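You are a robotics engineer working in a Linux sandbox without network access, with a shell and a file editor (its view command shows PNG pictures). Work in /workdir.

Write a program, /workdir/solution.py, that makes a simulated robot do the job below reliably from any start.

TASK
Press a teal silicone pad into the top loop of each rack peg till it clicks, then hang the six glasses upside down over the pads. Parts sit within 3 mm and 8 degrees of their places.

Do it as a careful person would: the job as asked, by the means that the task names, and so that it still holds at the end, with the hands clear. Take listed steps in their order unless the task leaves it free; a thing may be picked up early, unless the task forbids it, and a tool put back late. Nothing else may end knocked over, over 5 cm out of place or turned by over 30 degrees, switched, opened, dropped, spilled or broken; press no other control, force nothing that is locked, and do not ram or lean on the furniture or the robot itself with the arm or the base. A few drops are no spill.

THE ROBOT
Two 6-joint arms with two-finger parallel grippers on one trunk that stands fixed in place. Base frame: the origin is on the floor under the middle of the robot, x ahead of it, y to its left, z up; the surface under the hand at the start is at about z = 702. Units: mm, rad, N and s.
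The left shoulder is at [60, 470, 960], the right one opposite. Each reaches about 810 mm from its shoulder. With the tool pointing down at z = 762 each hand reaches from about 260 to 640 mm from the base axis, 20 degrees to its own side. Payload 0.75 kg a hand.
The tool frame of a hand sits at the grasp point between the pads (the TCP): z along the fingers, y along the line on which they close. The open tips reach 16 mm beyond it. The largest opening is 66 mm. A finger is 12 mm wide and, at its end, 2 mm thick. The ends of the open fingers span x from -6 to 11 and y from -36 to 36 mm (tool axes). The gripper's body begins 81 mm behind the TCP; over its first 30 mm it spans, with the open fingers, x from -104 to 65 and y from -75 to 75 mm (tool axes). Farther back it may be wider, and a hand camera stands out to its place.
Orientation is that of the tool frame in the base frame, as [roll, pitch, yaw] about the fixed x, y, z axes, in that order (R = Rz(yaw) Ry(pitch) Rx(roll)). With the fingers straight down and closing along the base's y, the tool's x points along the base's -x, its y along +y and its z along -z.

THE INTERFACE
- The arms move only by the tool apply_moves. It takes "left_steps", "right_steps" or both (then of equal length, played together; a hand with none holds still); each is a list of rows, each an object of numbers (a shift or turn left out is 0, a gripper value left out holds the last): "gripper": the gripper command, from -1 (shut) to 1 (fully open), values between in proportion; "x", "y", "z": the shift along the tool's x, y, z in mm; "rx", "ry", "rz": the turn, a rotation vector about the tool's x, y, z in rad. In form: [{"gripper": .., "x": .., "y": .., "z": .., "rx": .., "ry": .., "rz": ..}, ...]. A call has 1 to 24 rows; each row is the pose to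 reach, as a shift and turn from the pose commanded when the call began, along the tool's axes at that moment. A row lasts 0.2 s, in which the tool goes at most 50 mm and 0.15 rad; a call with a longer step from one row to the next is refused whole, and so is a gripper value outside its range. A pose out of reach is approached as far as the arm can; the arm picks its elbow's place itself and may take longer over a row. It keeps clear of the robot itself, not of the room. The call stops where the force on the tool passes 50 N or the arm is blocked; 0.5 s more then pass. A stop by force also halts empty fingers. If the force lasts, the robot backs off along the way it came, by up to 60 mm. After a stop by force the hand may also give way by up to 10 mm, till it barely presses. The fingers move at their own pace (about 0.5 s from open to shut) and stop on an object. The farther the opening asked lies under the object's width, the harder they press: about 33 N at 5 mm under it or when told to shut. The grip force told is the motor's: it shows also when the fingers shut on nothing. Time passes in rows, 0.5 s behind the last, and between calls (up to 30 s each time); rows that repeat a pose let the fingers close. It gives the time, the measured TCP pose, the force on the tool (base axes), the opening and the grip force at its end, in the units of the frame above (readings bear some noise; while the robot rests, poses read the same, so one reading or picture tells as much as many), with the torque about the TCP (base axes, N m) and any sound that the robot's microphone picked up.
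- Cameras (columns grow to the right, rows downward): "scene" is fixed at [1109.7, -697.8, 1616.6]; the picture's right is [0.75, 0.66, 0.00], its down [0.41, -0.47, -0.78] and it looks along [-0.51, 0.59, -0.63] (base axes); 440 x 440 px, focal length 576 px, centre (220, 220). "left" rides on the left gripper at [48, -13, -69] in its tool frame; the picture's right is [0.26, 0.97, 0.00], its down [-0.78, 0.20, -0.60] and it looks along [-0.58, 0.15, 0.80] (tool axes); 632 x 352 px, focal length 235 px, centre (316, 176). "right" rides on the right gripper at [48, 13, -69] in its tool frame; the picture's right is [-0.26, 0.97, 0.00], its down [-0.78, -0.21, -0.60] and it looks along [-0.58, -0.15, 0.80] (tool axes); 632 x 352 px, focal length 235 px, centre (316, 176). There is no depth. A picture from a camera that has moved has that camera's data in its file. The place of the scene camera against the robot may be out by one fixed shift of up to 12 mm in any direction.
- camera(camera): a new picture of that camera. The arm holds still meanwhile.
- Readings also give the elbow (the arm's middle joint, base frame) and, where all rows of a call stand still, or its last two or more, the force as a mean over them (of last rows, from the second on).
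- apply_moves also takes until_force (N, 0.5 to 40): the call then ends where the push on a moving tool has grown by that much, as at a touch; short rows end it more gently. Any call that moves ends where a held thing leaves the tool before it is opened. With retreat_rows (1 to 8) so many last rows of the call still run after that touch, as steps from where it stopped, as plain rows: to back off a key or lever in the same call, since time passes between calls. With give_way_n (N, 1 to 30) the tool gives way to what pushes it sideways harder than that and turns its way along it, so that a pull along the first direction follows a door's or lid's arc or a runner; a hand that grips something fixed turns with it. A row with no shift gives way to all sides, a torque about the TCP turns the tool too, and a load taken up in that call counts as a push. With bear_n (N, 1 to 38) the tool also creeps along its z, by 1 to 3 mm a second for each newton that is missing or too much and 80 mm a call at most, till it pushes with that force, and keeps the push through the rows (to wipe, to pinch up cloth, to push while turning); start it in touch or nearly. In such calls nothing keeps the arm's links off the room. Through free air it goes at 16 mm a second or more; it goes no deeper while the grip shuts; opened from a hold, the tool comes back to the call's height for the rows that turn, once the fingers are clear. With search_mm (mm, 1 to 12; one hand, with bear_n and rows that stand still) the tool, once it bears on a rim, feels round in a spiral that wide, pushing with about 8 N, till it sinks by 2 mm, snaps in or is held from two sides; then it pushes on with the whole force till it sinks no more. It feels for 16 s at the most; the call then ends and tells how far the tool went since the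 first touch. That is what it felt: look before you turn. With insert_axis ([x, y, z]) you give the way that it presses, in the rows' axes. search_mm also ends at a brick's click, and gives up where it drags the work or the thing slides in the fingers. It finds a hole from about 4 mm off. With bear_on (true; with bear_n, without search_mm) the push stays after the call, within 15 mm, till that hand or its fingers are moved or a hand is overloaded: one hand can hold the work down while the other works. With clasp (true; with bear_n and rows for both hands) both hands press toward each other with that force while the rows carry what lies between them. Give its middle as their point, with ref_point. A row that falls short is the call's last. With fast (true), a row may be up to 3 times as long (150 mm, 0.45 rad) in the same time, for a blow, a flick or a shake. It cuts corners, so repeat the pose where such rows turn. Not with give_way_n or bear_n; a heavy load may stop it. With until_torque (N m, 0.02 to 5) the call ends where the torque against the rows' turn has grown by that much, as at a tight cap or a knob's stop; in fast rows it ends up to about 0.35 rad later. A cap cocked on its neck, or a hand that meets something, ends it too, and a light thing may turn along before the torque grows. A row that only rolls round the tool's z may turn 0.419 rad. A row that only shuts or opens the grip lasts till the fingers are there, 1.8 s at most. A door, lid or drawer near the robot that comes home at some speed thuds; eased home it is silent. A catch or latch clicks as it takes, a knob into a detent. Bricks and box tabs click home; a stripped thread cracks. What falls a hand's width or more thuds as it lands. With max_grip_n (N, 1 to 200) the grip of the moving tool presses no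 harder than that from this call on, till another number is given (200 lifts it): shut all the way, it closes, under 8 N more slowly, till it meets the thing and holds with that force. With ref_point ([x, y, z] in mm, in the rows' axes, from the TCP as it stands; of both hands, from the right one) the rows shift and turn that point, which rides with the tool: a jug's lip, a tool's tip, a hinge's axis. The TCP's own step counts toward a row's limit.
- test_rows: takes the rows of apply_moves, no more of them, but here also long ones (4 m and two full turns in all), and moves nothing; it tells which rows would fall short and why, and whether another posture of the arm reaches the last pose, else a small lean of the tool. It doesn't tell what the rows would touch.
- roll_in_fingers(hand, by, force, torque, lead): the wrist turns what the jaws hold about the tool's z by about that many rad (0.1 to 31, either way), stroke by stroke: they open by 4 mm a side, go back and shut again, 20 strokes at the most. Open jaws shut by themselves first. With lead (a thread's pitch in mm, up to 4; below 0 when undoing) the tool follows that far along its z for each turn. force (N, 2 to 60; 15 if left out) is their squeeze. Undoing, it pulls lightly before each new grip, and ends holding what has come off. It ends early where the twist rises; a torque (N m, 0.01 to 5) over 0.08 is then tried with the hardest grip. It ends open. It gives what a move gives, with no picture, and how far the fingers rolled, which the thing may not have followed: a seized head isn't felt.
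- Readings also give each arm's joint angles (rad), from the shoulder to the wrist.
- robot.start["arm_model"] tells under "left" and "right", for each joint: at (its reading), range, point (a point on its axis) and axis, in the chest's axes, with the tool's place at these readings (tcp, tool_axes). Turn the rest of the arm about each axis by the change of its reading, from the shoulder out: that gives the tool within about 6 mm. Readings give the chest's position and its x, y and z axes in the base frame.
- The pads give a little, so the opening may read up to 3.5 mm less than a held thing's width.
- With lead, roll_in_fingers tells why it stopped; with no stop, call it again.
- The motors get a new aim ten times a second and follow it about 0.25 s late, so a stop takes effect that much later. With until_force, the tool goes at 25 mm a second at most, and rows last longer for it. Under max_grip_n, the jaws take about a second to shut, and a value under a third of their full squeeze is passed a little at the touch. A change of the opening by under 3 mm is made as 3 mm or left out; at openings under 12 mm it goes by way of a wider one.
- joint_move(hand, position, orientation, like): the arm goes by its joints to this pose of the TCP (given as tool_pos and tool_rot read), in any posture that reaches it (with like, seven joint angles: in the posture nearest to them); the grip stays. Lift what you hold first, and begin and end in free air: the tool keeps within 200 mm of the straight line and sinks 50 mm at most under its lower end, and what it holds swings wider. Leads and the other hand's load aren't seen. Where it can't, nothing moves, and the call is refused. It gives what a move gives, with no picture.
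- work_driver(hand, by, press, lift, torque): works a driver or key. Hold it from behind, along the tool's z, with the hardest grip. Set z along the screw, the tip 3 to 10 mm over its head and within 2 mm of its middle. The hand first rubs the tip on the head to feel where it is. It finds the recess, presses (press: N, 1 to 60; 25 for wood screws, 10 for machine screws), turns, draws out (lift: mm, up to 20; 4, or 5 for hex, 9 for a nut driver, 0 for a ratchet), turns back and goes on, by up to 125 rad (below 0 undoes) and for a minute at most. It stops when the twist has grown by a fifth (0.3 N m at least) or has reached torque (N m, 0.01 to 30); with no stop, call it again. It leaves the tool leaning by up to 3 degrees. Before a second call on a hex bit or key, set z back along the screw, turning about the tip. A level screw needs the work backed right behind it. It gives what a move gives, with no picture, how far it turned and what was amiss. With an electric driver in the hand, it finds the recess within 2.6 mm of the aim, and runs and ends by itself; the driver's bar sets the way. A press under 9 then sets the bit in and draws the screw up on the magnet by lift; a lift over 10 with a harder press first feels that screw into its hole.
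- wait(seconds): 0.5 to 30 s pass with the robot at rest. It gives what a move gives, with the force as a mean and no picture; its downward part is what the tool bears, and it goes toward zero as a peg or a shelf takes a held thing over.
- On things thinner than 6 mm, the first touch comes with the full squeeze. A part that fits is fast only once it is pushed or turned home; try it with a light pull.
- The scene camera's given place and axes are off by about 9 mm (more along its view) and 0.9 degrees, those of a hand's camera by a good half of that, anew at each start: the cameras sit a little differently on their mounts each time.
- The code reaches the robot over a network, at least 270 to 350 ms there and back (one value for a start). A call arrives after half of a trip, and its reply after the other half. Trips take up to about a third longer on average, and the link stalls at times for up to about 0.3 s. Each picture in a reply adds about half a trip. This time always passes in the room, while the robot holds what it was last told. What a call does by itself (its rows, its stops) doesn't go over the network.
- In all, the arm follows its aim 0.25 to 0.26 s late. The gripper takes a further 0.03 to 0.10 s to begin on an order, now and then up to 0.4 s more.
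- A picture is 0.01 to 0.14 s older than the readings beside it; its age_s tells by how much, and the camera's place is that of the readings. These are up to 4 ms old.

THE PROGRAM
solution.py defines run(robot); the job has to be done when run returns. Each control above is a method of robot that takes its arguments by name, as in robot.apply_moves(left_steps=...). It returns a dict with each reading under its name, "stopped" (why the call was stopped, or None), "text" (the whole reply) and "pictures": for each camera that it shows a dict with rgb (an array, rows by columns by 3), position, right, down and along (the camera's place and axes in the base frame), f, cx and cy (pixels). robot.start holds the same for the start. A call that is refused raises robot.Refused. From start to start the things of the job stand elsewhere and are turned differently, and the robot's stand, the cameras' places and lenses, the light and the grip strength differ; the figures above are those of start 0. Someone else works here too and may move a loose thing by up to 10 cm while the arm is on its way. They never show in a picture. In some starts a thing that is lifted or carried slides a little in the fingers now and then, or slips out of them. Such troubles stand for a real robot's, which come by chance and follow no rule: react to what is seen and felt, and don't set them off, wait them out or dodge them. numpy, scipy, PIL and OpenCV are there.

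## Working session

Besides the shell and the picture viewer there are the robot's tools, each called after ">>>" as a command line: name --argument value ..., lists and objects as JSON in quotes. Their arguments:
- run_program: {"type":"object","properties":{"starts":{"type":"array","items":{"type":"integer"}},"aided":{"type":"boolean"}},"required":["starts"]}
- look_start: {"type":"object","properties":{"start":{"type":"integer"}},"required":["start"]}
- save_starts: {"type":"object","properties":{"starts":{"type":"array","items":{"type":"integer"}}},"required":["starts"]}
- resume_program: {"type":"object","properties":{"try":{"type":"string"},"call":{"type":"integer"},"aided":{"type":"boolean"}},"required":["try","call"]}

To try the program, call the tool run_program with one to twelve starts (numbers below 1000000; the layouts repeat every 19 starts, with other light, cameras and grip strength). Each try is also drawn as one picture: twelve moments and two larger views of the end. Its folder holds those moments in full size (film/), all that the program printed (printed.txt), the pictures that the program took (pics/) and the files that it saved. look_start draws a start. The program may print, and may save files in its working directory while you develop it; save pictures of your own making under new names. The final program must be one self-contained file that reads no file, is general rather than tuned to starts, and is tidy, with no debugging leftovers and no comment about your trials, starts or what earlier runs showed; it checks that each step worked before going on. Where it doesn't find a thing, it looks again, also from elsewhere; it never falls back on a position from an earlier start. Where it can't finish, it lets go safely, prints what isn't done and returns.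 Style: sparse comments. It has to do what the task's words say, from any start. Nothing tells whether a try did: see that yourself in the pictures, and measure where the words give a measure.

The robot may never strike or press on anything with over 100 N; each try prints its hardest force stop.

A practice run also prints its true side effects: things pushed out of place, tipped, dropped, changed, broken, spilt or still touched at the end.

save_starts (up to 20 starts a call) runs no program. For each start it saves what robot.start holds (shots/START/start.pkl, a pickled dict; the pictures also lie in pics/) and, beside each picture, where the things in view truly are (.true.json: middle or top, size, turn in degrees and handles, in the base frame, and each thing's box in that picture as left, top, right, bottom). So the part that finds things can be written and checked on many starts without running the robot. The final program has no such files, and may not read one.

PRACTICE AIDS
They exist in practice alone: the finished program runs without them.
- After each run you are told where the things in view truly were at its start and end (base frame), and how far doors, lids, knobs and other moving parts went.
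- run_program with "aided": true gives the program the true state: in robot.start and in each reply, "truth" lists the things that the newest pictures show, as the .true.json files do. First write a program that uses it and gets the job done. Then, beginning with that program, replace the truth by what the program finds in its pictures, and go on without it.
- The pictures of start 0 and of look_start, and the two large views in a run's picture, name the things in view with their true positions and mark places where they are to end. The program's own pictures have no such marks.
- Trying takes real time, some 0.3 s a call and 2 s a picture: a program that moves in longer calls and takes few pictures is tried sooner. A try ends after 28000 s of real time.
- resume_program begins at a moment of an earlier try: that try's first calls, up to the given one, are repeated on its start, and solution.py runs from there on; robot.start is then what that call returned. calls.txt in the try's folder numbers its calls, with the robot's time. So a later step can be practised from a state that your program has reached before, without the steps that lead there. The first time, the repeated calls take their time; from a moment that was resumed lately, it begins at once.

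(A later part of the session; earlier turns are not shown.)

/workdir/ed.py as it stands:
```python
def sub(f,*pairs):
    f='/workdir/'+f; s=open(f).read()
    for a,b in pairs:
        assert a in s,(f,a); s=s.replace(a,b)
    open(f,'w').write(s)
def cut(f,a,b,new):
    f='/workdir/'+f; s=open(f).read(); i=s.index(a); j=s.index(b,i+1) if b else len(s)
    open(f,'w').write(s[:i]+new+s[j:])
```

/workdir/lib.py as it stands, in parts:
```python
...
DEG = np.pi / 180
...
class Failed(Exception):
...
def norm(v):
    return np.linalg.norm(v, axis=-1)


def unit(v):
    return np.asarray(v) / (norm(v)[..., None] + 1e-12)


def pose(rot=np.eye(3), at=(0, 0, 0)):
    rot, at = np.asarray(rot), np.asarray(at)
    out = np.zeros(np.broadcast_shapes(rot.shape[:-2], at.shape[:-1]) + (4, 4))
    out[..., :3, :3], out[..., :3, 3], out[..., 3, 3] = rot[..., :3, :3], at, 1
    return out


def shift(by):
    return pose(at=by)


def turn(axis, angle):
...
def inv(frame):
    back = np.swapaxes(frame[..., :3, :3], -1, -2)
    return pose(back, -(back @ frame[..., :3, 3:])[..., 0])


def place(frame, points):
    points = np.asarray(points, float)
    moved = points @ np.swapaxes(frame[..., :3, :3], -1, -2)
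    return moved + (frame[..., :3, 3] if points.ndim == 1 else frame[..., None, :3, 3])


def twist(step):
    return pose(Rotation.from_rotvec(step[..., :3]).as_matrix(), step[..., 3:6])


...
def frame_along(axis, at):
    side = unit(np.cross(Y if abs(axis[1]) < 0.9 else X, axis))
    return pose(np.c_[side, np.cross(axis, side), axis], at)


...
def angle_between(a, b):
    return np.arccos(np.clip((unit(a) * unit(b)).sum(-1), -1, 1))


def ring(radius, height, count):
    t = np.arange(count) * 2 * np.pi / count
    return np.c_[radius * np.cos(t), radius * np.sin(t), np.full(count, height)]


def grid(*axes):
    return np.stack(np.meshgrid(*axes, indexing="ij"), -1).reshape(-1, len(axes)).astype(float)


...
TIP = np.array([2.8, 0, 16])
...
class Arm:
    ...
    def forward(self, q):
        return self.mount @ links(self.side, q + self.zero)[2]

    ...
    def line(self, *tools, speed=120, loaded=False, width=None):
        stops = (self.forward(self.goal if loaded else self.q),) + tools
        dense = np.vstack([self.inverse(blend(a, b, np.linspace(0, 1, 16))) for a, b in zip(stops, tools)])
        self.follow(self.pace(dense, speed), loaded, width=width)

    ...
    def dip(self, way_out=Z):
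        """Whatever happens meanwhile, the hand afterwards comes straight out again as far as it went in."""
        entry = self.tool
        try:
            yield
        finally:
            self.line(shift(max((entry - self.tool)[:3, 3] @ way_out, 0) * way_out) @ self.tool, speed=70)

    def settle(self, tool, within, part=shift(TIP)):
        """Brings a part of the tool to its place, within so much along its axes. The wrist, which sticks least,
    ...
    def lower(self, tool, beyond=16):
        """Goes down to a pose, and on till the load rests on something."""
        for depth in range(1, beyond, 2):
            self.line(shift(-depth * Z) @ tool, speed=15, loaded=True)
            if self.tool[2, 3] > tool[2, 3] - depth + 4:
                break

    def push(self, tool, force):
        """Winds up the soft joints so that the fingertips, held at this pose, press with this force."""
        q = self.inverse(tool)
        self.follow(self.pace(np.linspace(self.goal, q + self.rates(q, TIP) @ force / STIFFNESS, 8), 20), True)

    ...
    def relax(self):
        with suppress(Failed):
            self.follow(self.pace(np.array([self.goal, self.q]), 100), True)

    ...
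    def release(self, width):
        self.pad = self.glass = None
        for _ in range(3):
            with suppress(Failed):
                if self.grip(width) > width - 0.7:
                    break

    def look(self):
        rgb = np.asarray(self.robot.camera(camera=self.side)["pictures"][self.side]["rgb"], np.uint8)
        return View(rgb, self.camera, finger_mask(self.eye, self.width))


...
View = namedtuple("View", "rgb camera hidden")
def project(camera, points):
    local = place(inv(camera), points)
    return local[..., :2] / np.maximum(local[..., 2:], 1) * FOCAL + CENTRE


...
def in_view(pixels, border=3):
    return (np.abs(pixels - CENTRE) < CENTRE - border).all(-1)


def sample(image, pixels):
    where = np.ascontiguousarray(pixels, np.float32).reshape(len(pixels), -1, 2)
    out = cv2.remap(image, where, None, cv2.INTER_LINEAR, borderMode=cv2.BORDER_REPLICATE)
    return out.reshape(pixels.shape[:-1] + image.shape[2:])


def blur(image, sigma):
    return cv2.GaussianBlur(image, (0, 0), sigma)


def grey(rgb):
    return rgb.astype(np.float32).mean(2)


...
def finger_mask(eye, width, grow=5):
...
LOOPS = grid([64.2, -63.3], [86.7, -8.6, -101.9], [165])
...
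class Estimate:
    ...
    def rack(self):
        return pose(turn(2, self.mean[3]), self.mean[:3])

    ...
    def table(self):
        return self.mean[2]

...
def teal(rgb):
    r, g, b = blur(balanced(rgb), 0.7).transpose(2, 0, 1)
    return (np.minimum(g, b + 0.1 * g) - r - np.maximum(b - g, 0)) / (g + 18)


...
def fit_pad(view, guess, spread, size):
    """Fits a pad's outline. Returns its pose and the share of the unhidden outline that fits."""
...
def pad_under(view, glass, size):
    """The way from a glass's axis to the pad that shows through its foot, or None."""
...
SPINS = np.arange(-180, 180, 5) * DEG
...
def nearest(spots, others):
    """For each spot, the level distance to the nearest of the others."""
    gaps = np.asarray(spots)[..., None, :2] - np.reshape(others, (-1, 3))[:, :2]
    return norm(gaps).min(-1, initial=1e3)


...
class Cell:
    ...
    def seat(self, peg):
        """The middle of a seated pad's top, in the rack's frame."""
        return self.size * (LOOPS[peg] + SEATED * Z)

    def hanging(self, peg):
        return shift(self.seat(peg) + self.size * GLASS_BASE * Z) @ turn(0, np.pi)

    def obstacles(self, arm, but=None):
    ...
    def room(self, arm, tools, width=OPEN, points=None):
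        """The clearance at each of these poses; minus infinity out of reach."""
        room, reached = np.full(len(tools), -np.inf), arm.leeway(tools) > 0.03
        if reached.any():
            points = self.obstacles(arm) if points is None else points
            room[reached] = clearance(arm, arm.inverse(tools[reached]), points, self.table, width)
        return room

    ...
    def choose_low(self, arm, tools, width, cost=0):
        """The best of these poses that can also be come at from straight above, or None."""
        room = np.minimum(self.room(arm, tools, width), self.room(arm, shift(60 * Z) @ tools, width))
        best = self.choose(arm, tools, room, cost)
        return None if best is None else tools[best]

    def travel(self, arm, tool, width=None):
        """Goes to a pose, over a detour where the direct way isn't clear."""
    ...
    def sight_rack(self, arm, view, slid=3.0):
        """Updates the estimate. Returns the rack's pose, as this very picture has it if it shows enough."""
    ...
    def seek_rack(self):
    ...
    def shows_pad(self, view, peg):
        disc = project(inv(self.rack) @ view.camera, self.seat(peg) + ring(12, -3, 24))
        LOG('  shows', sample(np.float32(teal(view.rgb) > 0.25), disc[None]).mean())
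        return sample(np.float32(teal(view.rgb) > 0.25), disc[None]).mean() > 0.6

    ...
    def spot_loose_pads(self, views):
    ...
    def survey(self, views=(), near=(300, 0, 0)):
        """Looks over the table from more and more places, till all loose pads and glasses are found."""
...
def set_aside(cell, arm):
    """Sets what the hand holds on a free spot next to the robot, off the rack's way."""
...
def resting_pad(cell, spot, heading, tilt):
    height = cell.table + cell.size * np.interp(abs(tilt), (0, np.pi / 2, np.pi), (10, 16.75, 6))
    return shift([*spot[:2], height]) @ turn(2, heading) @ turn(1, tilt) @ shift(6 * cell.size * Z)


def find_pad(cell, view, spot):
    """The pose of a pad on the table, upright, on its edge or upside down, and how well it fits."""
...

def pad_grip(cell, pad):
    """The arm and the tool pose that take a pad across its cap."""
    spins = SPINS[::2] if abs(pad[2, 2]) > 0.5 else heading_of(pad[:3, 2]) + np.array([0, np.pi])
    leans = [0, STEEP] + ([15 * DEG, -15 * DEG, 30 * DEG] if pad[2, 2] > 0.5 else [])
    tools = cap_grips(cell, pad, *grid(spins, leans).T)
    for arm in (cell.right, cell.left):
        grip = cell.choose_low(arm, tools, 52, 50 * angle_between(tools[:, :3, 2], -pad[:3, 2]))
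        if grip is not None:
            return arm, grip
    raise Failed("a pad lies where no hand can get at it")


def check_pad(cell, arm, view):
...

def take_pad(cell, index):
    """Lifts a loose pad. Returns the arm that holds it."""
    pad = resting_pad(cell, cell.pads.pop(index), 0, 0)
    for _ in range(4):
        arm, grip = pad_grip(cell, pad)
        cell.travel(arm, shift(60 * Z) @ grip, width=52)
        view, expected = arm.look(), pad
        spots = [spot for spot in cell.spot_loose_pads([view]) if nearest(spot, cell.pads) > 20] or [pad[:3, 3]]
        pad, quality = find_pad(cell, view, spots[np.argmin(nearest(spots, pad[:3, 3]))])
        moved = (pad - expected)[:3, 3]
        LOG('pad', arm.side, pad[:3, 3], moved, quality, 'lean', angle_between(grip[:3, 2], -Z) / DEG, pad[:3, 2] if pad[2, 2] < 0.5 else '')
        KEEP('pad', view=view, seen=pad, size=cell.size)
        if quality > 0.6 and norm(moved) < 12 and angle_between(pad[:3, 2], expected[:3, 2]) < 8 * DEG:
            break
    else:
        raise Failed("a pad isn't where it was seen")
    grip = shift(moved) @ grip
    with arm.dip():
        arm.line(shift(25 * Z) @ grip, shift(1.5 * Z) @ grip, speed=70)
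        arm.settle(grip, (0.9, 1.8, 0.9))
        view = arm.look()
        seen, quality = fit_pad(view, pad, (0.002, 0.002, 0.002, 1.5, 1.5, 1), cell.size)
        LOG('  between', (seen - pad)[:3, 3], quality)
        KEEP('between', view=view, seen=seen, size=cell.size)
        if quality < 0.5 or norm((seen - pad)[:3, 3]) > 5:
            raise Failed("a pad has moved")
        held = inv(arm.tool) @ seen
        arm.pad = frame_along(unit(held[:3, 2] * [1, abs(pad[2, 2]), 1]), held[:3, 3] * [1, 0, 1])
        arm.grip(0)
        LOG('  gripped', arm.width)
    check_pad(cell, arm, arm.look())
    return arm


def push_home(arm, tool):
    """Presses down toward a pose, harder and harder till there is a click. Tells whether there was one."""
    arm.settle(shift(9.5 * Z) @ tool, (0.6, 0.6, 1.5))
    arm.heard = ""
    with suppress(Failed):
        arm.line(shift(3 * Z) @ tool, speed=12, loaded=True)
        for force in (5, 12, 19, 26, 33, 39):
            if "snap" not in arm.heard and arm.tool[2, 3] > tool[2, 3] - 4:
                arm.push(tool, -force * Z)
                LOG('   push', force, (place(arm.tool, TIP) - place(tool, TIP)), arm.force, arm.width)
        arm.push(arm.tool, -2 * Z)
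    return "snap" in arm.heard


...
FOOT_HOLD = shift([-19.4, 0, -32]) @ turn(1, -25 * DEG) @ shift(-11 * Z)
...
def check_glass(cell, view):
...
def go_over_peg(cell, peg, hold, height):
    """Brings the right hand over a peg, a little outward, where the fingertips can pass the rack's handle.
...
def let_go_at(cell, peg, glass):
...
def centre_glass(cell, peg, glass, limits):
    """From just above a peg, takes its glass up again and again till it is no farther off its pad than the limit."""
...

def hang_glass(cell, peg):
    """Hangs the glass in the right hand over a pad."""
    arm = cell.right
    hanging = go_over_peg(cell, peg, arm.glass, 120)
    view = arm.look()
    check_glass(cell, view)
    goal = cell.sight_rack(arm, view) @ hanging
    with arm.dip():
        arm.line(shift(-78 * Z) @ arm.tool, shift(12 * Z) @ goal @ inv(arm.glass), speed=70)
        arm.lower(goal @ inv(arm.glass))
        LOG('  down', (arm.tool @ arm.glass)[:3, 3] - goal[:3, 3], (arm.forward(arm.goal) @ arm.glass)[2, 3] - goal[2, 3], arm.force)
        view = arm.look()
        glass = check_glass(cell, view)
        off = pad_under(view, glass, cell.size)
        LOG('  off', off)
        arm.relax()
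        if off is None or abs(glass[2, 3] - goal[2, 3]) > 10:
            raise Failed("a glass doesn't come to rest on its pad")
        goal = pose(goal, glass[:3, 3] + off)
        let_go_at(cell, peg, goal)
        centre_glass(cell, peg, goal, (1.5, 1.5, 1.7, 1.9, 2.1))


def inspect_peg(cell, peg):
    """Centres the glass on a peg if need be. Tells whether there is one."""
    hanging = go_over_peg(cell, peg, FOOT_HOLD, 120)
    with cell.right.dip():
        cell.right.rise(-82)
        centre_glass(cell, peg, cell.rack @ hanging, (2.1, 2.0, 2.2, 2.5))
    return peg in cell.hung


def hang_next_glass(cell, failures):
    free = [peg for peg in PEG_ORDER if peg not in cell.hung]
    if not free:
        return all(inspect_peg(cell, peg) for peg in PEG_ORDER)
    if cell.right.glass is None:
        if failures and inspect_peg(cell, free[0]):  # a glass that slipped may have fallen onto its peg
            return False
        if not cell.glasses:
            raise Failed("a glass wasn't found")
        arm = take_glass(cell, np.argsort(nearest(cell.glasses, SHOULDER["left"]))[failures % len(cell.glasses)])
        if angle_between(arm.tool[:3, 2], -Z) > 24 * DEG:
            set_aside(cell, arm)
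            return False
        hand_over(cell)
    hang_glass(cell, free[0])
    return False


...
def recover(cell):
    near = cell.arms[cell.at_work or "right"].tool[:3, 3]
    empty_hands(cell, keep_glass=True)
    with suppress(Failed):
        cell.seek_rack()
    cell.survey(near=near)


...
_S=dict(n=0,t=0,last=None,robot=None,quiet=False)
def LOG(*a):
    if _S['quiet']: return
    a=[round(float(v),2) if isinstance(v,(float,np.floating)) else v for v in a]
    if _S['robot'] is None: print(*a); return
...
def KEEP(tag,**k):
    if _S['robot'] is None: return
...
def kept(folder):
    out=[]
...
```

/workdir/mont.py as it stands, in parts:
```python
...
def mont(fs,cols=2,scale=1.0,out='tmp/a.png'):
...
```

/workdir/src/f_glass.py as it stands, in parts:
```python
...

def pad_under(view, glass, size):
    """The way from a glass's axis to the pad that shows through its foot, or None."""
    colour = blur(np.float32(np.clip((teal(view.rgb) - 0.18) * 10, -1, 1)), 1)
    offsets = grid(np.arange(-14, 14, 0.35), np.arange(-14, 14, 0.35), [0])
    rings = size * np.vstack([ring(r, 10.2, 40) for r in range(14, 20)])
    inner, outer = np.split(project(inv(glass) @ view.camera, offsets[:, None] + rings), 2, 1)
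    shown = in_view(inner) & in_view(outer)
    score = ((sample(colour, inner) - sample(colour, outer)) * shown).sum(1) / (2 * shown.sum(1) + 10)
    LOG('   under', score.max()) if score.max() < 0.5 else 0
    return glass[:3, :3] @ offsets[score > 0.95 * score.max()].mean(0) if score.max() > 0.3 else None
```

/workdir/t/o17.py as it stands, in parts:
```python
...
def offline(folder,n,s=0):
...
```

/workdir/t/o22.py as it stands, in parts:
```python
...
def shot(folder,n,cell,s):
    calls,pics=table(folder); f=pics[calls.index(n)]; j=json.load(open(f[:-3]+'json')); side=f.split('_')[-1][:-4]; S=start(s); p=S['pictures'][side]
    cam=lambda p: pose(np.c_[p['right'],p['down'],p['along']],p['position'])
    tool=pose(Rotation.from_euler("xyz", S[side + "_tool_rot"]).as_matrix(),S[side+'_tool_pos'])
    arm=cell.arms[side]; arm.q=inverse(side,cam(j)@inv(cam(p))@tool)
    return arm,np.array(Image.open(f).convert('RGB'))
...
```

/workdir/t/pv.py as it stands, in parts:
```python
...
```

```bash
cd /workdir && python - <<'EOF'
from ed import *
cut('src/i_pads.py','def take_pad',None,'''def take_pad(cell, index):
    """Lifts a loose pad. Returns the arm that holds it."""
    pad = resting_pad(cell, cell.pads.pop(index), 0, 0)
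    for _ in range(4):
        arm, grip = go_over_pad(cell, pad)
        view, expected = arm.look(), pad
        spots = [spot for spot in cell.spot_loose_pads([view]) if nearest(spot, cell.pads) > 20] or [pad[:3, 3]]
        pad, quality = find_pad(cell, view, spots[np.argmin(nearest(spots, pad[:3, 3]))])
        moved = (pad - expected)[:3, 3]
        LOG('pad', arm.side, pad[:3, 3], moved, quality, 'lean', angle_between(grip[:3, 2], -Z) / DEG, pad[:3, 2] if pad[2, 2] < 0.5 else '')
        KEEP('pad', view=view, seen=pad, size=cell.size)
        if quality > 0.6 and norm(moved) < 12 and angle_between(pad[:3, 2], expected[:3, 2]) < 8 * DEG:
            return lift_pad(cell, arm, pad, shift(moved) @ grip)
    raise Failed("a pad isn't where it was seen")


def take_pad_off_loop(cell, peg):
    pad = cell.rack @ shift(cell.seat(peg) + 4 * Z)
    arm, grip = go_over_pad(cell, pad)
    seen, quality = fit_pad(arm.look(), pad, (0.002, 0.002, 0.002, 4, 4, 0.3), cell.size)
    LOG('perched', (seen - pad)[:3, 3], quality)
    return lift_pad(cell, arm, seen, shift((seen - pad)[:3, 3]) @ grip)


def push_home(arm, tool):
    """Presses down toward a pose, harder and harder till there is a click. Tells whether there was one."""
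    target, arm.heard = place(tool, TIP), ""
    for allowed in (1.2, 1.3, 1.5, 1.8, np.inf):
        arm.settle(shift(9.5 * Z) @ tool, (0.6, 0.6, 1.5))
        arm.line(shift(3 * Z) @ tool, speed=12, loaded=True)
        miss = (target - place(arm.tool, TIP)) * [1, 1, 0]
        LOG('   touch', place(arm.tool, TIP) - target)
        if norm(miss) < allowed:
            break
        tool = shift(miss / 2) @ tool
    for force in (5, 12, 19, 26, 33, 39):
        if "snap" not in arm.heard and arm.tool[2, 3] > tool[2, 3] - 3:
            arm.push(tool, -force * Z)
            LOG('   push', force, place(arm.tool, TIP) - target, arm.force, arm.width)
    arm.push(arm.tool, -2 * Z)


def press_on_loop(cell, peg):
    """Presses the pad in the right hand into a peg's loop or, with the fingertips, the pad that lies there.
    Tells whether it clicked."""
    arm = cell.right
    held, width = (shift(TIP) @ turn(1, np.pi), 14) if arm.pad is None else (arm.pad, 46)
    tool = cell.choose_low(arm, cell.rack @ shift(cell.seat(peg)) @ turn(2, SPINS) @ inv(held), width)
    if tool is None:
        raise Failed("a peg is out of reach")
    seated = inv(cell.rack) @ tool @ held
    LOG('press', peg, width)
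    cell.travel(arm, shift(60 * Z) @ tool, width)
    with arm.dip():
        arm.line(shift(14 * Z) @ tool, speed=60)
        view = arm.look()
        held = held if arm.pad is None else check_pad(cell, arm, view)
        with suppress(Failed):
            push_home(arm, cell.sight_rack(arm, view) @ seated @ inv(held))
        arm.release(width)
    view = arm.look()
    cell.sight_rack(arm, view)
    if not cell.shows_pad(view, peg) and not cell.shows_pad(cell.seek_rack(), peg):
        raise Failed("a pad doesn't stay in its loop")
    return "snap" in arm.heard


def fit_next_pad(cell, failures):
    peg = min(set(range(6)) - cell.padded)
    if failures and cell.shows_pad(cell.seek_rack(), peg):
        arm = take_pad_off_loop(cell, peg)
    elif cell.pads:
        arm = take_pad(cell, failures % len(cell.pads))
    else:
        raise Failed("a pad wasn't found")
    if arm is cell.left or angle_between(arm.pad[:3, 2], -Z) > 20 * DEG:
        set_aside(cell, arm)
    elif any(press_on_loop(cell, peg) for _ in range(2)):
        cell.padded.add(peg)
    else:
        raise Failed("a pad doesn't click in")
    return len(cell.padded) == 6
''')
sub('src/i_pads.py',('''def take_pad(cell, index):''','''def lift_pad(cell, arm, pad, grip):
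    with arm.dip():
        arm.line(shift(25 * Z) @ grip, shift(1.5 * Z) @ grip, speed=70)
        arm.settle(grip, (0.9, 1.8, 0.9))
        view = arm.look()
        seen, quality = fit_pad(view, pad, (0.002, 0.002, 0.002, 1.5, 1.5, 1), cell.size)
        LOG('  between', (seen - pad)[:3, 3], quality)
        KEEP('between', view=view, seen=seen, size=cell.size)
        if quality < 0.5 or norm((seen - pad)[:3, 3]) > 5:
            raise Failed("a pad has moved")
        held = inv(arm.tool) @ seen
        arm.pad = frame_along(unit(held[:3, 2] * [1, abs(pad[2, 2]), 1]), held[:3, 3] * [1, 0, 1])
        arm.grip(0)
        LOG('  gripped', arm.width)
    check_pad(cell, arm, arm.look())
    return arm


def take_pad(cell, index):'''),
('''def pad_grip(cell, pad):
    """The arm and the tool pose that take a pad across its cap."""''','''def go_over_pad(cell, pad):
    """Brings a hand over a pad. Returns its arm and the tool pose that takes the pad across its cap."""'''),
('''        if grip is not None:
            return arm, grip
''','''        if grip is not None:
            cell.travel(arm, shift(60 * Z) @ grip, width=52)
            return arm, grip
'''),
(''' Tells whether there was one."""
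    target''','''"""
    target'''))
EOF
python build.py
cat > t/o27.py <<'EOF'
import sys,pickle; sys.path.insert(0,'/workdir')
from lib import *
D=pickle.load(open('/workdir/tmp/under.pkl','rb'))
for d in D:
    v=View(*d['view']); W=d['W']; G=[t for t in d['truth'] if 'embossed' in t['name']]; P=[t for t in d['truth'] if 'silicone' in t['name']]
    d['g']=min(G,key=lambda t:norm(place(W,t['centre'])-place(d['seen'],52*Z))) if G and W is not None else None
    d['there']=d['g'] is not None and norm(place(W,d['g']['centre'])-place(d['seen'],52*Z))<12
    r=[t for t in d['truth'] if 'rack' in t['name']]
    d['dz']=d['g']['centre'][2]-r[0]['centre'][2]-20 if r and d['there'] else None
if __name__=='__main__':
  rows=[]
  for d in D:
    if d['dz'] is None or d['dz']>20: continue
    v=View(*d['view']); c=teal(v.rgb)
    a=[sample(c,project(inv(d['seen'])@v.camera,np.vstack([ring(r,10.2,40) for r in rr]))[None])[0] for rr in ((4,7,10),(22,25,28))]
    rows.append((np.median(a[0]),np.median(a[1]),np.percentile(a[1],90),d['q'],d['dz'],d['run'],d['n'],d['tag']))
  rows.sort(); print(len(rows))
  for r in rows[:14]+rows[14::25]: print(np.array(r[:5]),*r[5:])
  print(np.percentile([r[0]-r[1] for r in rows],[0,1,5,50,95]))
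EOF
python t/o27.py
```

```text
321
[ 0.12 -0.04 -0.03  0.61  2.  ] 063_start8 409 ingrip
[ 0.15 -0.02  0.01  0.6   1.  ] 063_start8 450 ingrip
[ 0.15 -0.03 -0.02  0.57  0.  ] 063_start8 368 ingrip
[ 0.17 -0.04 -0.03  0.57  0.  ] 063_start8 654 ingrip
[ 0.17 -0.02  0.02  0.58  1.  ] 063_start8 491 ingrip
[ 0.17 -0.04 -0.02  0.59  1.  ] 055_start6 677 ingrip
[ 0.17 -0.07 -0.06  0.54  1.  ] 050_start9 654 hung
[ 0.17 -0.1  -0.08  0.5   1.  ] 050_start9 628 hung
[ 0.18 -0.    0.02  0.56  0.  ] 063_start17 702 ingrip
[ 0.18 -0.01  0.02  0.58  1.  ] 048_start3 448 ingrip
[ 0.19 -0.01  0.01  0.57  1.  ] 050_start9 616 ingrip
[ 0.2  -0.03 -0.01  0.55  1.  ] 055_start4 519 ingrip
[ 0.2  -0.06 -0.03  0.57  1.  ] 055_start4 777 hung
[ 0.2  -0.01  0.16  0.61  1.  ] 048_start2 848 ingrip
[ 0.2  -0.05 -0.03  0.58  1.  ] 050_start4 642 hung
[0.23 0.   0.19 0.54 1.  ] 050_start9 557 ingrip
[ 0.26 -0.04 -0.02  0.58  1.  ] 048_start2 856 hung
[ 0.28 -0.02 -0.    0.58  0.  ] 055_start6 695 hung
[ 0.3  -0.01  0.01  0.59  1.  ] 048_start2 586 hung
[ 0.33 -0.03 -0.02  0.57  0.  ] 050_start13 452 hung
[ 0.38 -0.04 -0.01  0.52  1.  ] 048_start1 607 ingrip
[ 0.4  -0.05  0.35  0.55  0.  ] 063_start0 415 ingrip
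[ 0.42 -0.06 -0.03  0.52  1.  ] 050_start4 659 hung
[ 0.43 -0.01  0.    0.52  0.  ] 047_start0 673 hung
[ 0.45 -0.07  0.41  0.54  0.  ] 063_start0 732 ingrip
[ 0.47 -0.05 -0.02  0.53  1.  ] 048_start1 752 hung
[ 0.5  -0.02  0.01  0.53  1.  ] 048_start3 591 hung
[0.16 0.18 0.23 0.39 0.52]
```

```bash
cd /workdir && cat > t/o28.py <<'EOF'
import sys; sys.path.insert(0,'/workdir/t')
from o27 import *
import lib; lib._S['quiet']=True
def under2(view, glass, size, share=0.5):
    camera, colour = inv(glass) @ view.camera, teal(view.rgb)
    foot = project(camera, np.vstack([ring(r, 10.2, 3 * r) for r in range(2, 29, 2)]))
    low, high = np.percentile(sample(colour, foot[None]), (20, 88))
    colour = blur(np.float32(np.clip((colour - low) / max(high - low, 0.12) * 4 - 4*share, -1, 1)), 1)
    offsets = grid(np.arange(-14, 14, 0.35), np.arange(-14, 14, 0.35), [0])
    rings = size * np.vstack([ring(r, 10.2, 40) for r in range(14, 20)])
    inner, outer = np.split(project(camera, offsets[:, None] + rings), 2, 1)
    shown = in_view(inner) & in_view(outer)
    score = ((sample(colour, inner) - sample(colour, outer)) * shown).sum(1) / (2 * shown.sum(1) + 10)
    return glass[:3, :3] @ offsets[score > 0.95 * score.max()].mean(0) if score.max()>0 else np.zeros(3), score.max()
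R=[];N=[]
for d in D:
    if d['dz'] is not None and d['dz']>20 or d['dz'] is None and d['tag']=='ingrip': continue
    v=View(*d['view']); a=pad_under(v,d['seen'],d['size']); b,s=under2(v,d['seen'],d['size'])
    if not d['there']: N.append((s,d['q'])); continue
    e=(b-a)@d['seen'][:3,:2] if a is not None else np.full(2,np.nan)
    R.append(np.r_[e,s,d['tag']=='hung'])
    if s<.55 or not norm(e)<.7: print(d['run'],d['n'],d['tag'],d['dz'],e,b@d['seen'][:3,:2],round(s,2))
R=np.array(R); print(len(R),np.nanmean(R,0),np.nanstd(R,0)); print(np.array(N).T)
EOF
python t/o28.py
```

```text
042_start0 368 ingrip 1.0 [1.28 0.18] [-0.68  3.29] 0.64
042_start0 374 ingrip 3.0 [0.97 0.58] [1.72 0.58] 0.53
042_start0 439 ingrip 5.0 [ 0.04 -0.02] [0.72 1.05] 0.48
042_start0 458 ingrip 3.0 [0. 0.] [2.18 0.02] 0.55
042_start0 478 ingrip 4.0 [0. 0.] [ 2.85 -0.13] 0.48
042_start0 485 ingrip 7.0 [0.   0.06] [ 2.05 -1.45] 0.42
042_start0 489 ingrip 12.0 [0. 0.] [ 1.34 -0.83] 0.39
042_start0 505 ingrip 4.0 [-0.02  0.01] [2.7  0.52] 0.39
045_start0 383 ingrip 1.0 [ 0.8  -0.09] [-1.17  3.25] 0.61
045_start0 424 ingrip 1.0 [-0.08  0.02] [ 0.47 -2.  ] 0.54
045_start0 509 ingrip 1.0 [1.18 0.02] [-0.58 -1.66] 0.63
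046_start0 614 ingrip 0.0 [0.93 0.04] [-0.53 -1.04] 0.65
048_start2 579 ingrip 1.0 [1.11 0.32] [-3.19 -1.28] 0.59
048_start2 791 ingrip 1.0 [1.1  0.51] [-4.79 -0.83] 0.61
048_start2 848 ingrip 1.0 [1.47 0.14] [-2.7  2.8] 0.66
050_start9 616 ingrip 1.0 [0.46 0.56] [3.79 3.58] 0.57
063_start0 482 ingrip 1.0 [1.32 0.27] [-1.54  2.99] 0.63
063_start0 582 ingrip 6.0 [nan nan] [ 1.1  -1.49] 0.28
063_start0 703 ingrip 3.0 [-0.02  0.07] [ 1.78 -2.05] 0.55
063_start17 702 ingrip 0.0 [nan nan] [-1.02  1.03] 0.59
063_start8 368 ingrip 0.0 [nan nan] [-2.03 -0.6 ] 0.68
063_start8 409 ingrip 2.0 [nan nan] [-1.63  2.48] 0.53
063_start8 450 ingrip 1.0 [nan nan] [-1.68  2.5 ] 0.48
063_start8 491 ingrip 1.0 [nan nan] [-4.45  2.57] 0.43
063_start8 532 ingrip 1.0 [nan nan] [-2.43  0.43] 0.43
063_start8 654 ingrip 0.0 [nan nan] [-1.79 -0.33] 0.63
321 [0.07 0.03 0.68 0.58] [0.21 0.09 0.07 0.49]
[[0.52 0.48 0.16 0.14 0.15 0.14 0.72 0.15 0.79]
 [0.16 0.15 0.22 0.23 0.23 0.22 0.17 0.24 0.19]]
```

```bash
cd /workdir && python - <<'EOF'
from ed import *
cut('src/f_glass.py','def pad_under',None,'''def pad_under(view, glass, size):
    """The way from a glass's axis to the pad that shows through its foot, or None."""
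    camera, colour = inv(glass) @ view.camera, teal(view.rgb)
    foot = project(camera, np.vstack([ring(r, 10.2, 3 * r) for r in range(2, 29, 2)]))
    low, high = np.percentile(sample(colour, foot[None]), (20, 88))
    colour = blur(np.float32(np.clip(4 * (colour - low) / max(high - low, 0.12) - 2, -1, 1)), 1)
    offsets = grid(np.arange(-14, 14, 0.35), np.arange(-14, 14, 0.35), [0])
    rings = size * np.vstack([ring(r, 10.2, 40) for r in range(14, 20)])
    inner, outer = np.split(project(camera, offsets[:, None] + rings), 2, 1)
    shown = in_view(inner) & in_view(outer)
    score = ((sample(colour, inner) - sample(colour, outer)) * shown).sum(1) / (2 * shown.sum(1) + 10)
    LOG('   under', score.max()) if score.max() < 0.5 else 0
    return glass[:3, :3] @ offsets[score > 0.95 * score.max()].mean(0) if score.max() > 0.3 else None
''')
EOF
python build.py; python - <<'EOF'
import sys; sys.path.insert(0,'/workdir'); sys.path.insert(0,'/workdir/t')
from o22 import *
c=offline('063_start0',506); arm=c.right
for hung,peg in (((),1),((1,),4),((1,4),0),((1,4,0),2),((1,4,0,2),3),((1,4,0,2,3),5)):
  c.hung={p:0 for p in hung}
  for name,d in (('nom',[0,0,0,1,0,0]),('slid',[0.8*DEG,3*DEG,0,-5,0.5,3.7]),('slid2',[2*DEG,10*DEG,0,-7,0.7,5.1])):
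    hold=FOOT_HOLD@twist(np.array(d,float)); x=LOOPS[peg][0]
    places = c.hanging(peg) @ turn(2, np.pi * (x > 0) + SPINS / 4); tools=c.rack@places@inv(hold)
    print(peg,name,c.room(arm,tools,points=c.obstacles(arm,but=peg))[::4].round().astype(int))
print((SPINS/4/DEG)[::4])
k=[k for k in kept('runs/063_start0') if k['n']==582][0]; print([(t['name'],t['centre'],t['tilt'],t['yaw']) for t in k['truth']], k['guess'])
EOF
```

```text
1 nom [-1  1  3  6  8 11 14 15 16 16 16 16 14 10  7  5  3  2]
1 slid [-5 -3 -1  2  4  6  9 13 13 13 13 12  8  5  3  1 -2 -4]
1 slid2 [-7 -6 -4 -2 -1  2  5  5  5  5  5  5  5  1 -2 -4 -6 -7]
4 nom [-1  1  3  4  6  9 13 16 16 16 15 15 14 11  8  5  3  0]
4 slid [-5 -3 -1  0  2  4  7 11 13 13 12 12  8  4  2 -1 -3 -4]
4 slid2 [-8 -6 -4 -3  0  2  5  5  5  5  4  3  3  1 -2 -4 -5 -7]
0 nom [-2 -1 -1 -1  0  2  2  3  2  1  0  0  1  3  5  5  2  0]
0 slid [-5 -4 -4 -4 -1  1  2  2  2  1  3  4  5  5  2  0 -3 -4]
0 slid2 [-6 -6 -6 -5 -4 -1  0  1  1  1  2  3  5  2 -1 -4 -6 -8]
2 nom [-1  0  2  4  4  2  1  0 -1 -1  0  1  0 -1 -2 -3 -3 -2]
2 slid [-4 -3 -2  0  2  5  5  3  2  2  1  2  1  0 -2 -4 -4 -5]
2 slid2 [-7 -6 -5 -3 -1  2  6  5  4  2  2  2  1  0 -3 -5 -6 -6]
3 nom [-3 -1  1  4  5  3  1  0  0  1  2  3  2  2  0 -1 -1 -1]
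3 slid [-6 -5 -4 -1  2  6  7  5  4  3  3  4  3  2  0 -2 -4 -6]
3 slid2 [-7 -5 -5 -3 -1  1  5  6  5  4  4  4  3  2 -1 -5 -7 -9]
5 nom [-1 -2 -3 -3 -2 -1  0  1  0 -1 -1  0  1  2  4  3  1  0]
5 slid [-4 -6 -6 -5 -3 -1  0  0  0  0  1  2  3  4  1 -1 -2 -5]
5 slid2 [-8 -7 -8 -7 -5 -3 -2 -1 -1 -1  1  2  4  1 -2 -4 -6 -7]
[-45. -40. -35. -30. -25. -20. -15. -10.  -5.   0.   5.  10.  15.  20.  25.  30.  35.  40.]Traceback (most recent call last):
  File "<stdin>", line 11, in <module>
KeyError: 'tilt'
```

```bash
cd /workdir && python - <<'EOF'
from ed import *
cut('src/k_glasses.py','def hang_glass','def inspect_peg','''def hang_glass(cell, peg):
    """Hangs the glass in the right hand over a pad."""
    arm = cell.right
    for _ in range(3):
        held, hanging = arm.glass, go_over_peg(cell, peg, arm.glass, 120)
        view = arm.look()
        check_glass(cell, view)
        if norm((arm.glass - held)[:3, 3]) < 2.5:
            break
    goal = cell.sight_rack(arm, view) @ hanging
    with arm.dip():
        arm.line(shift(-78 * Z) @ arm.tool, shift(12 * Z) @ goal @ inv(arm.glass), speed=70)
        arm.lower(goal @ inv(arm.glass))
        LOG('  down', (arm.tool @ arm.glass)[:3, 3] - goal[:3, 3], (arm.forward(arm.goal) @ arm.glass)[2, 3] - goal[2, 3], arm.force)
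        view = arm.look()
        glass = check_glass(cell, view)
        off = pad_under(view, glass, cell.size)
        LOG('  off', off)
        arm.relax()
        if norm((glass - goal)[:3, 3]) > 10:
            raise Failed("a glass doesn't come to rest on its pad")
        goal = goal if off is None else pose(goal, glass[:3, 3] + off)
        let_go_at(cell, peg, goal)
        centre_glass(cell, peg, goal, (1.5, 1.5, 1.7, 1.9, 2.1))


''')
sub('src/z_run.py',('''    cell.survey(near=near)
''','''    if cell.right.glass is None:
        cell.survey(near=near)
'''))
EOF
python build.py; python - <<'EOF'
import sys,json; sys.path.insert(0,'/workdir/t'); sys.path.insert(0,'/workdir')
from pv import *
from lib import *
calls,pics=table('063_start0'); ims=[]
for n,f in zip(calls,pics):
    if 506<n<548:
        p=json.load(open(f[:-3]+'json')); cam=pose(np.c_[p['right'],p['down'],p['along']],p['position']); u=project(cam,np.array([505,644,740.]))
        if in_view(u,20) and norm(cam[:3,3]-[505,644,740])<600:
            im=np.array(Image.open(f).convert('RGB')); cv2.putText(im,str(n),(5,20),0,.6,(255,255,0)); cv2.circle(im,tuple(u.astype(int).tolist()),50,(255,0,0)); ims.append(im); print(n,cam[:3,3])
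mont(ims[:6],2,1.0)
EOF
```

```text
512 [ 449.3  507.1 1087. ]
514 [ 448.4  316.5 1086.8]
520 [ 268.5  509.6 1089.3]
```

View /workdir/tmp/a.png

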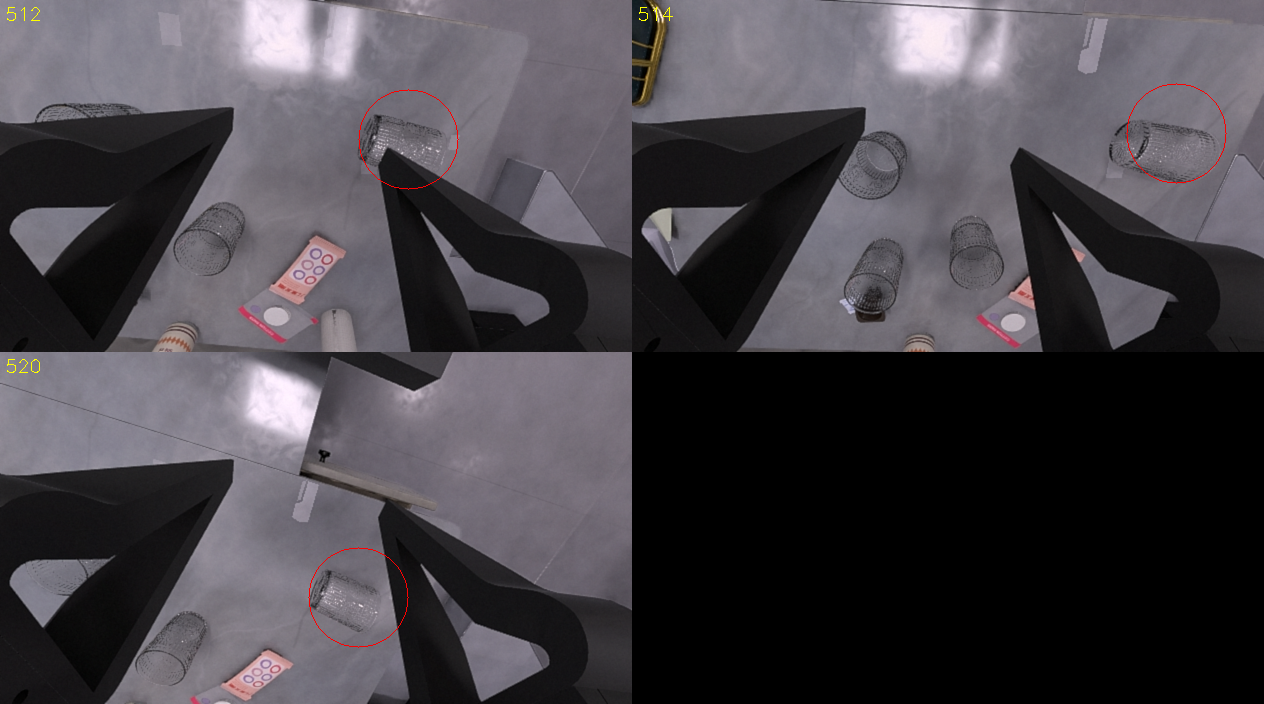

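```bash
cd /workdir && cat mont.py && cat > t/o29.py <<'EOF'
import sys,json,pickle,os; sys.path.insert(0,'/workdir/t'); sys.path.insert(0,'/workdir')
from o22 import *
from mont import mont
def gather():
    S=[]
    for run in ('058_start5','058_start10','058_start7','059_start5'):
        try: K=kept('/workdir/runs/'+run)
        except Exception as e: print(run,e); continue
        for k in K:
            if k['tag'] in('survey','lying'):
                print(run,k['tag'],k['n'],[a for a in k if a not in('truth','W')],[(t['centre'],t['tilt']) for t in k['truth'] if 'emboss' in t['name'] and t['tilt']>30])
gather()
EOF
python t/o29.py | cut -c1-220 | head -40
```

```text
import sys
from PIL import Image, ImageDraw
def mont(fs,cols=2,scale=1.0,out='tmp/a.png'):
    ims=[Image.open(f).convert('RGB') if isinstance(f,str) else Image.fromarray(f) for f in fs]
    w=int(max(i.width for i in ims)*scale);h=int(max(i.height for i in ims)*scale)
    W=Image.new('RGB',(w*cols,h*((len(ims)+cols-1)//cols)))
    for k,i in enumerate(ims):
        i=i.resize((int(i.width*scale),int(i.height*scale)),Image.LANCZOS)
        if isinstance(fs[k],str): ImageDraw.Draw(i).text((3,3),fs[k].split('/')[-1],fill=(255,255,0))
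        W.paste(i,(w*(k%cols),h*(k//cols)))
    W.save(out)
if __name__=='__main__': mont(sys.argv[3:],int(sys.argv[1]),float(sys.argv[2]))
058_start5 survey 184 ['view', 'size', 'table', 'rack', 'tag', 'n'] [([234.0, 268.0, 747.0], 87), ([415.0, 289.0, 747.0], 87)]
058_start5 survey 186 ['view', 'size', 'table', 'rack', 'tag', 'n'] [([234.0, 268.0, 747.0], 87), ([415.0, 289.0, 747.0], 87)]
058_start5 survey 188 ['view', 'size', 'table', 'rack', 'tag', 'n'] [([234.0, 268.0, 747.0], 87), ([415.0, 289.0, 747.0], 87)]
058_start5 survey 190 ['view', 'size', 'table', 'rack', 'tag', 'n'] [([235.0, 268.0, 746.0], 87), ([415.0, 289.0, 747.0], 87)]
058_start5 survey 192 ['view', 'size', 'table', 'rack', 'tag', 'n'] [([234.0, 267.0, 746.0], 87), ([415.0, 289.0, 747.0], 87)]
058_start5 survey 194 ['view', 'size', 'table', 'rack', 'tag', 'n'] [([234.0, 267.0, 746.0], 87), ([415.0, 289.0, 747.0], 87)]
058_start5 survey 196 ['view', 'size', 'table', 'rack', 'tag', 'n'] [([234.0, 267.0, 746.0], 87), ([415.0, 289.0, 747.0], 87)]
058_start5 survey 198 ['view', 'size', 'table', 'rack', 'tag', 'n'] [([234.0, 267.0, 746.0], 87), ([415.0, 289.0, 747.0], 87)]
058_start5 survey 200 ['view', 'size', 'table', 'rack', 'tag', 'n'] [([234.0, 267.0, 746.0], 87), ([415.0, 289.0, 747.0], 87)]
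058_start5 survey 203 ['view', 'size', 'table', 'rack', 'tag', 'n'] [([234.0, 267.0, 746.0], 87), ([415.0, 289.0, 747.0], 87)]
058_start5 survey 205 ['view', 'size', 'table', 'rack', 'tag', 'n'] [([234.0, 267.0, 746.0], 87), ([415.0, 289.0, 747.0], 87)]
058_start5 survey 207 ['view', 'size', 'table', 'rack', 'tag', 'n'] [([234.0, 267.0, 746.0], 87), ([415.0, 289.0, 747.0], 87)]
058_start5 survey 209 ['view', 'size', 'table', 'rack', 'tag', 'n'] [([234.0, 267.0, 746.0], 87), ([415.0, 289.0, 747.0], 87)]
058_start5 survey 211 ['view', 'size', 'table', 'rack', 'tag', 'n'] [([234.0, 267.0, 746.0], 87), ([415.0, 289.0, 747.0], 87)]
058_start5 survey 213 ['view', 'size', 'table', 'rack', 'tag', 'n'] [([234.0, 267.0, 746.0], 87), ([415.0, 289.0, 747.0], 87)]
058_start5 survey 215 ['view', 'size', 'table', 'rack', 'tag', 'n'] [([234.0, 267.0, 746.0], 87), ([415.0, 289.0, 747.0], 87)]
058_start5 survey 217 ['view', 'size', 'table', 'rack', 'tag', 'n'] [([234.0, 267.0, 746.0], 87), ([415.0, 289.0, 747.0], 87)]
058_start5 survey 219 ['view', 'size', 'table', 'rack', 'tag', 'n'] [([234.0, 267.0, 746.0], 87), ([415.0, 289.0, 747.0], 87)]
058_start10 survey 178 ['view', 'size', 'table', 'rack', 'tag', 'n'] [([229.0, 477.0, 738.0], 87), ([237.0, 217.0, 738.0], 87), ([579.0, 278.0, 737.0], 87)]
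058_start10 survey 180 ['view', 'size', 'table', 'rack', 'tag', 'n'] [([229.0, 477.0, 738.0], 87), ([237.0, 217.0, 738.0], 87), ([579.0, 278.0, 737.0], 87)]
058_start10 survey 182 ['view', 'size', 'table', 'rack', 'tag', 'n'] [([229.0, 477.0, 738.0], 87), ([237.0, 217.0, 738.0], 87), ([579.0, 278.0, 737.0], 87)]
058_start10 survey 184 ['view', 'size', 'table', 'rack', 'tag', 'n'] [([229.0, 477.0, 738.0], 87), ([237.0, 217.0, 738.0], 87), ([579.0, 278.0, 737.0], 87)]
058_start10 survey 186 ['view', 'size', 'table', 'rack', 'tag', 'n'] [([229.0, 477.0, 738.0], 87), ([237.0, 217.0, 738.0], 87), ([579.0, 278.0, 737.0], 87)]
058_start10 survey 188 ['view', 'size', 'table', 'rack', 'tag', 'n'] [([229.0, 477.0, 738.0], 87), ([237.0, 217.0, 738.0], 87), ([579.0, 278.0, 737.0], 87)]
058_start10 survey 190 ['view', 'size', 'table', 'rack', 'tag', 'n'] [([229.0, 477.0, 738.0], 87), ([237.0, 217.0, 738.0], 87), ([579.0, 278.0, 737.0], 87)]
058_start10 survey 192 ['view', 'size', 'table', 'rack', 'tag', 'n'] [([229.0, 477.0, 738.0], 87), ([237.0, 217.0, 738.0], 87), ([579.0, 278.0, 737.0], 87)]
058_start10 survey 194 ['view', 'size', 'table', 'rack', 'tag', 'n'] [([229.0, 477.0, 738.0], 87), ([237.0, 217.0, 738.0], 87), ([579.0, 278.0, 737.0], 87)]
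058_start10 survey 197 ['view', 'size', 'table', 'rack', 'tag', 'n'] [([229.0, 477.0, 738.0], 87), ([237.0, 217.0, 738.0], 87), ([579.0, 278.0, 737.0], 87)]
058_start10 survey 199 ['view', 'size', 'table', 'rack', 'tag', 'n'] [([229.0, 477.0, 738.0], 87), ([237.0, 217.0, 738.0], 87), ([579.0, 278.0, 737.0], 87)]
058_start10 survey 201 ['view', 'size', 'table', 'rack', 'tag', 'n'] [([229.0, 477.0, 738.0], 87), ([237.0, 217.0, 738.0], 87), ([579.0, 278.0, 737.0], 87)]
058_start10 survey 203 ['view', 'size', 'table', 'rack', 'tag', 'n'] [([229.0, 477.0, 738.0], 87), ([237.0, 217.0, 738.0], 87), ([579.0, 278.0, 737.0], 87)]
058_start10 survey 205 ['view', 'size', 'table', 'rack', 'tag', 'n'] [([229.0, 477.0, 738.0], 87), ([237.0, 217.0, 738.0], 87), ([579.0, 278.0, 737.0], 87)]
058_start10 survey 207 ['view', 'size', 'table', 'rack', 'tag', 'n'] [([229.0, 477.0, 738.0], 87), ([237.0, 217.0, 738.0], 87), ([579.0, 278.0, 737.0], 87)]
058_start10 survey 209 ['view', 'size', 'table', 'rack', 'tag', 'n'] [([229.0, 477.0, 738.0], 87), ([237.0, 217.0, 738.0], 87), ([579.0, 278.0, 737.0], 87)]
058_start10 survey 211 ['view', 'size', 'table', 'rack', 'tag', 'n'] [([229.0, 477.0, 738.0], 87), ([237.0, 217.0, 738.0], 87), ([579.0, 278.0, 737.0], 87)]
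058_start10 survey 213 ['view', 'size', 'table', 'rack', 'tag', 'n'] [([229.0, 477.0, 738.0], 87), ([237.0, 217.0, 738.0], 87), ([579.0, 278.0, 737.0], 87)]
058_start7 survey 196 ['view', 'size', 'table', 'rack', 'tag', 'n'] [([234.0, 291.0, 734.0], 87), ([398.0, 189.0, 734.0], 87)]
058_start7 survey 198 ['view', 'size', 'table', 'rack', 'tag', 'n'] [([234.0, 291.0, 734.0], 87), ([398.0, 189.0, 734.0], 87)]
058_start7 survey 200 ['view', 'size', 'table', 'rack', 'tag', 'n'] [([234.0, 291.0, 734.0], 87), ([398.0, 189.0, 734.0], 87)]
058_start7 survey 202 ['view', 'size', 'table', 'rack', 'tag', 'n'] [([234.0, 291.0, 734.0], 87), ([398.0, 189.0, 734.0], 87)]
```

```bash
cd /workdir && cat > t/o29.py <<'EOF'
import sys,json,pickle,os; sys.path.insert(0,'/workdir/t'); sys.path.insert(0,'/workdir')
from o22 import *
from mont import mont
def gather():
    S=[]
    for run in ('058_start5','058_start10','058_start7','059_start5'):
        K=kept('/workdir/runs/'+run)
        for k in K:
            if k['tag'] in('survey','lying'):
                G=[t for t in k['truth'] if 'emboss' in t['name']]
                S.append(dict(run=run,n=k['n'],view=k['view'],size=k['size'],table=k.get('table',S and S[0]['table']),lying=[place(k['W'],t['centre']) for t in G if 30<t['tilt']<150],up=[place(k['W'],t['centre']) for t in G if t['tilt']<30],rack=k.get('rack',S and S[0]['rack']),tag=k['tag']))
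    c=offline('063_start0',506); calls,pics=table('063_start0')
    for n in calls:
        if 510<n<548 or 790<n<830:
            arm,rgb=shot('063_start0',n,c,0); S.append(dict(run='063_start0',n=n,view=(rgb,arm.camera,finger_mask(arm.eye,66)),size=c.size,table=c.table,lying=[np.array([505,644,740.])],up=[np.array(p+[750.]) for p in ([552,226],[695,385],[758,224])],rack=c.rack,tag='survey'))
    pickle.dump(S,open('/workdir/tmp/lying.pkl','wb'))
if not os.path.exists('/workdir/tmp/lying.pkl'): gather()
S=pickle.load(open('/workdir/tmp/lying.pkl','rb'))
def grain(rgb):
    soft=blur(np.log(grey(rgb)+25),0.7)
    r=np.sqrt(np.maximum(cv2.cornerMinEigenVal(soft,3,ksize=3),0))
    r=blur(r,1)
    return np.clip(np.log2(r/np.median(r))-1.5,-1,1)
if __name__=='__main__':
    ims=[]
    L=[s for s in S if s['tag']=='lying'][:2]+[s for s in S if (s['run'],s['n']) in(('058_start5',184),('058_start10',180),('058_start7',198),('063_start0',514))]
    for s in L:
        rgb=s['view'][0]; ims+=[rgb,np.uint8(127+127*grain(rgb))[...,None].repeat(3,2)]
    mont(ims,4,.6)
EOF
python t/o29.py
```

```text
(no output)
```

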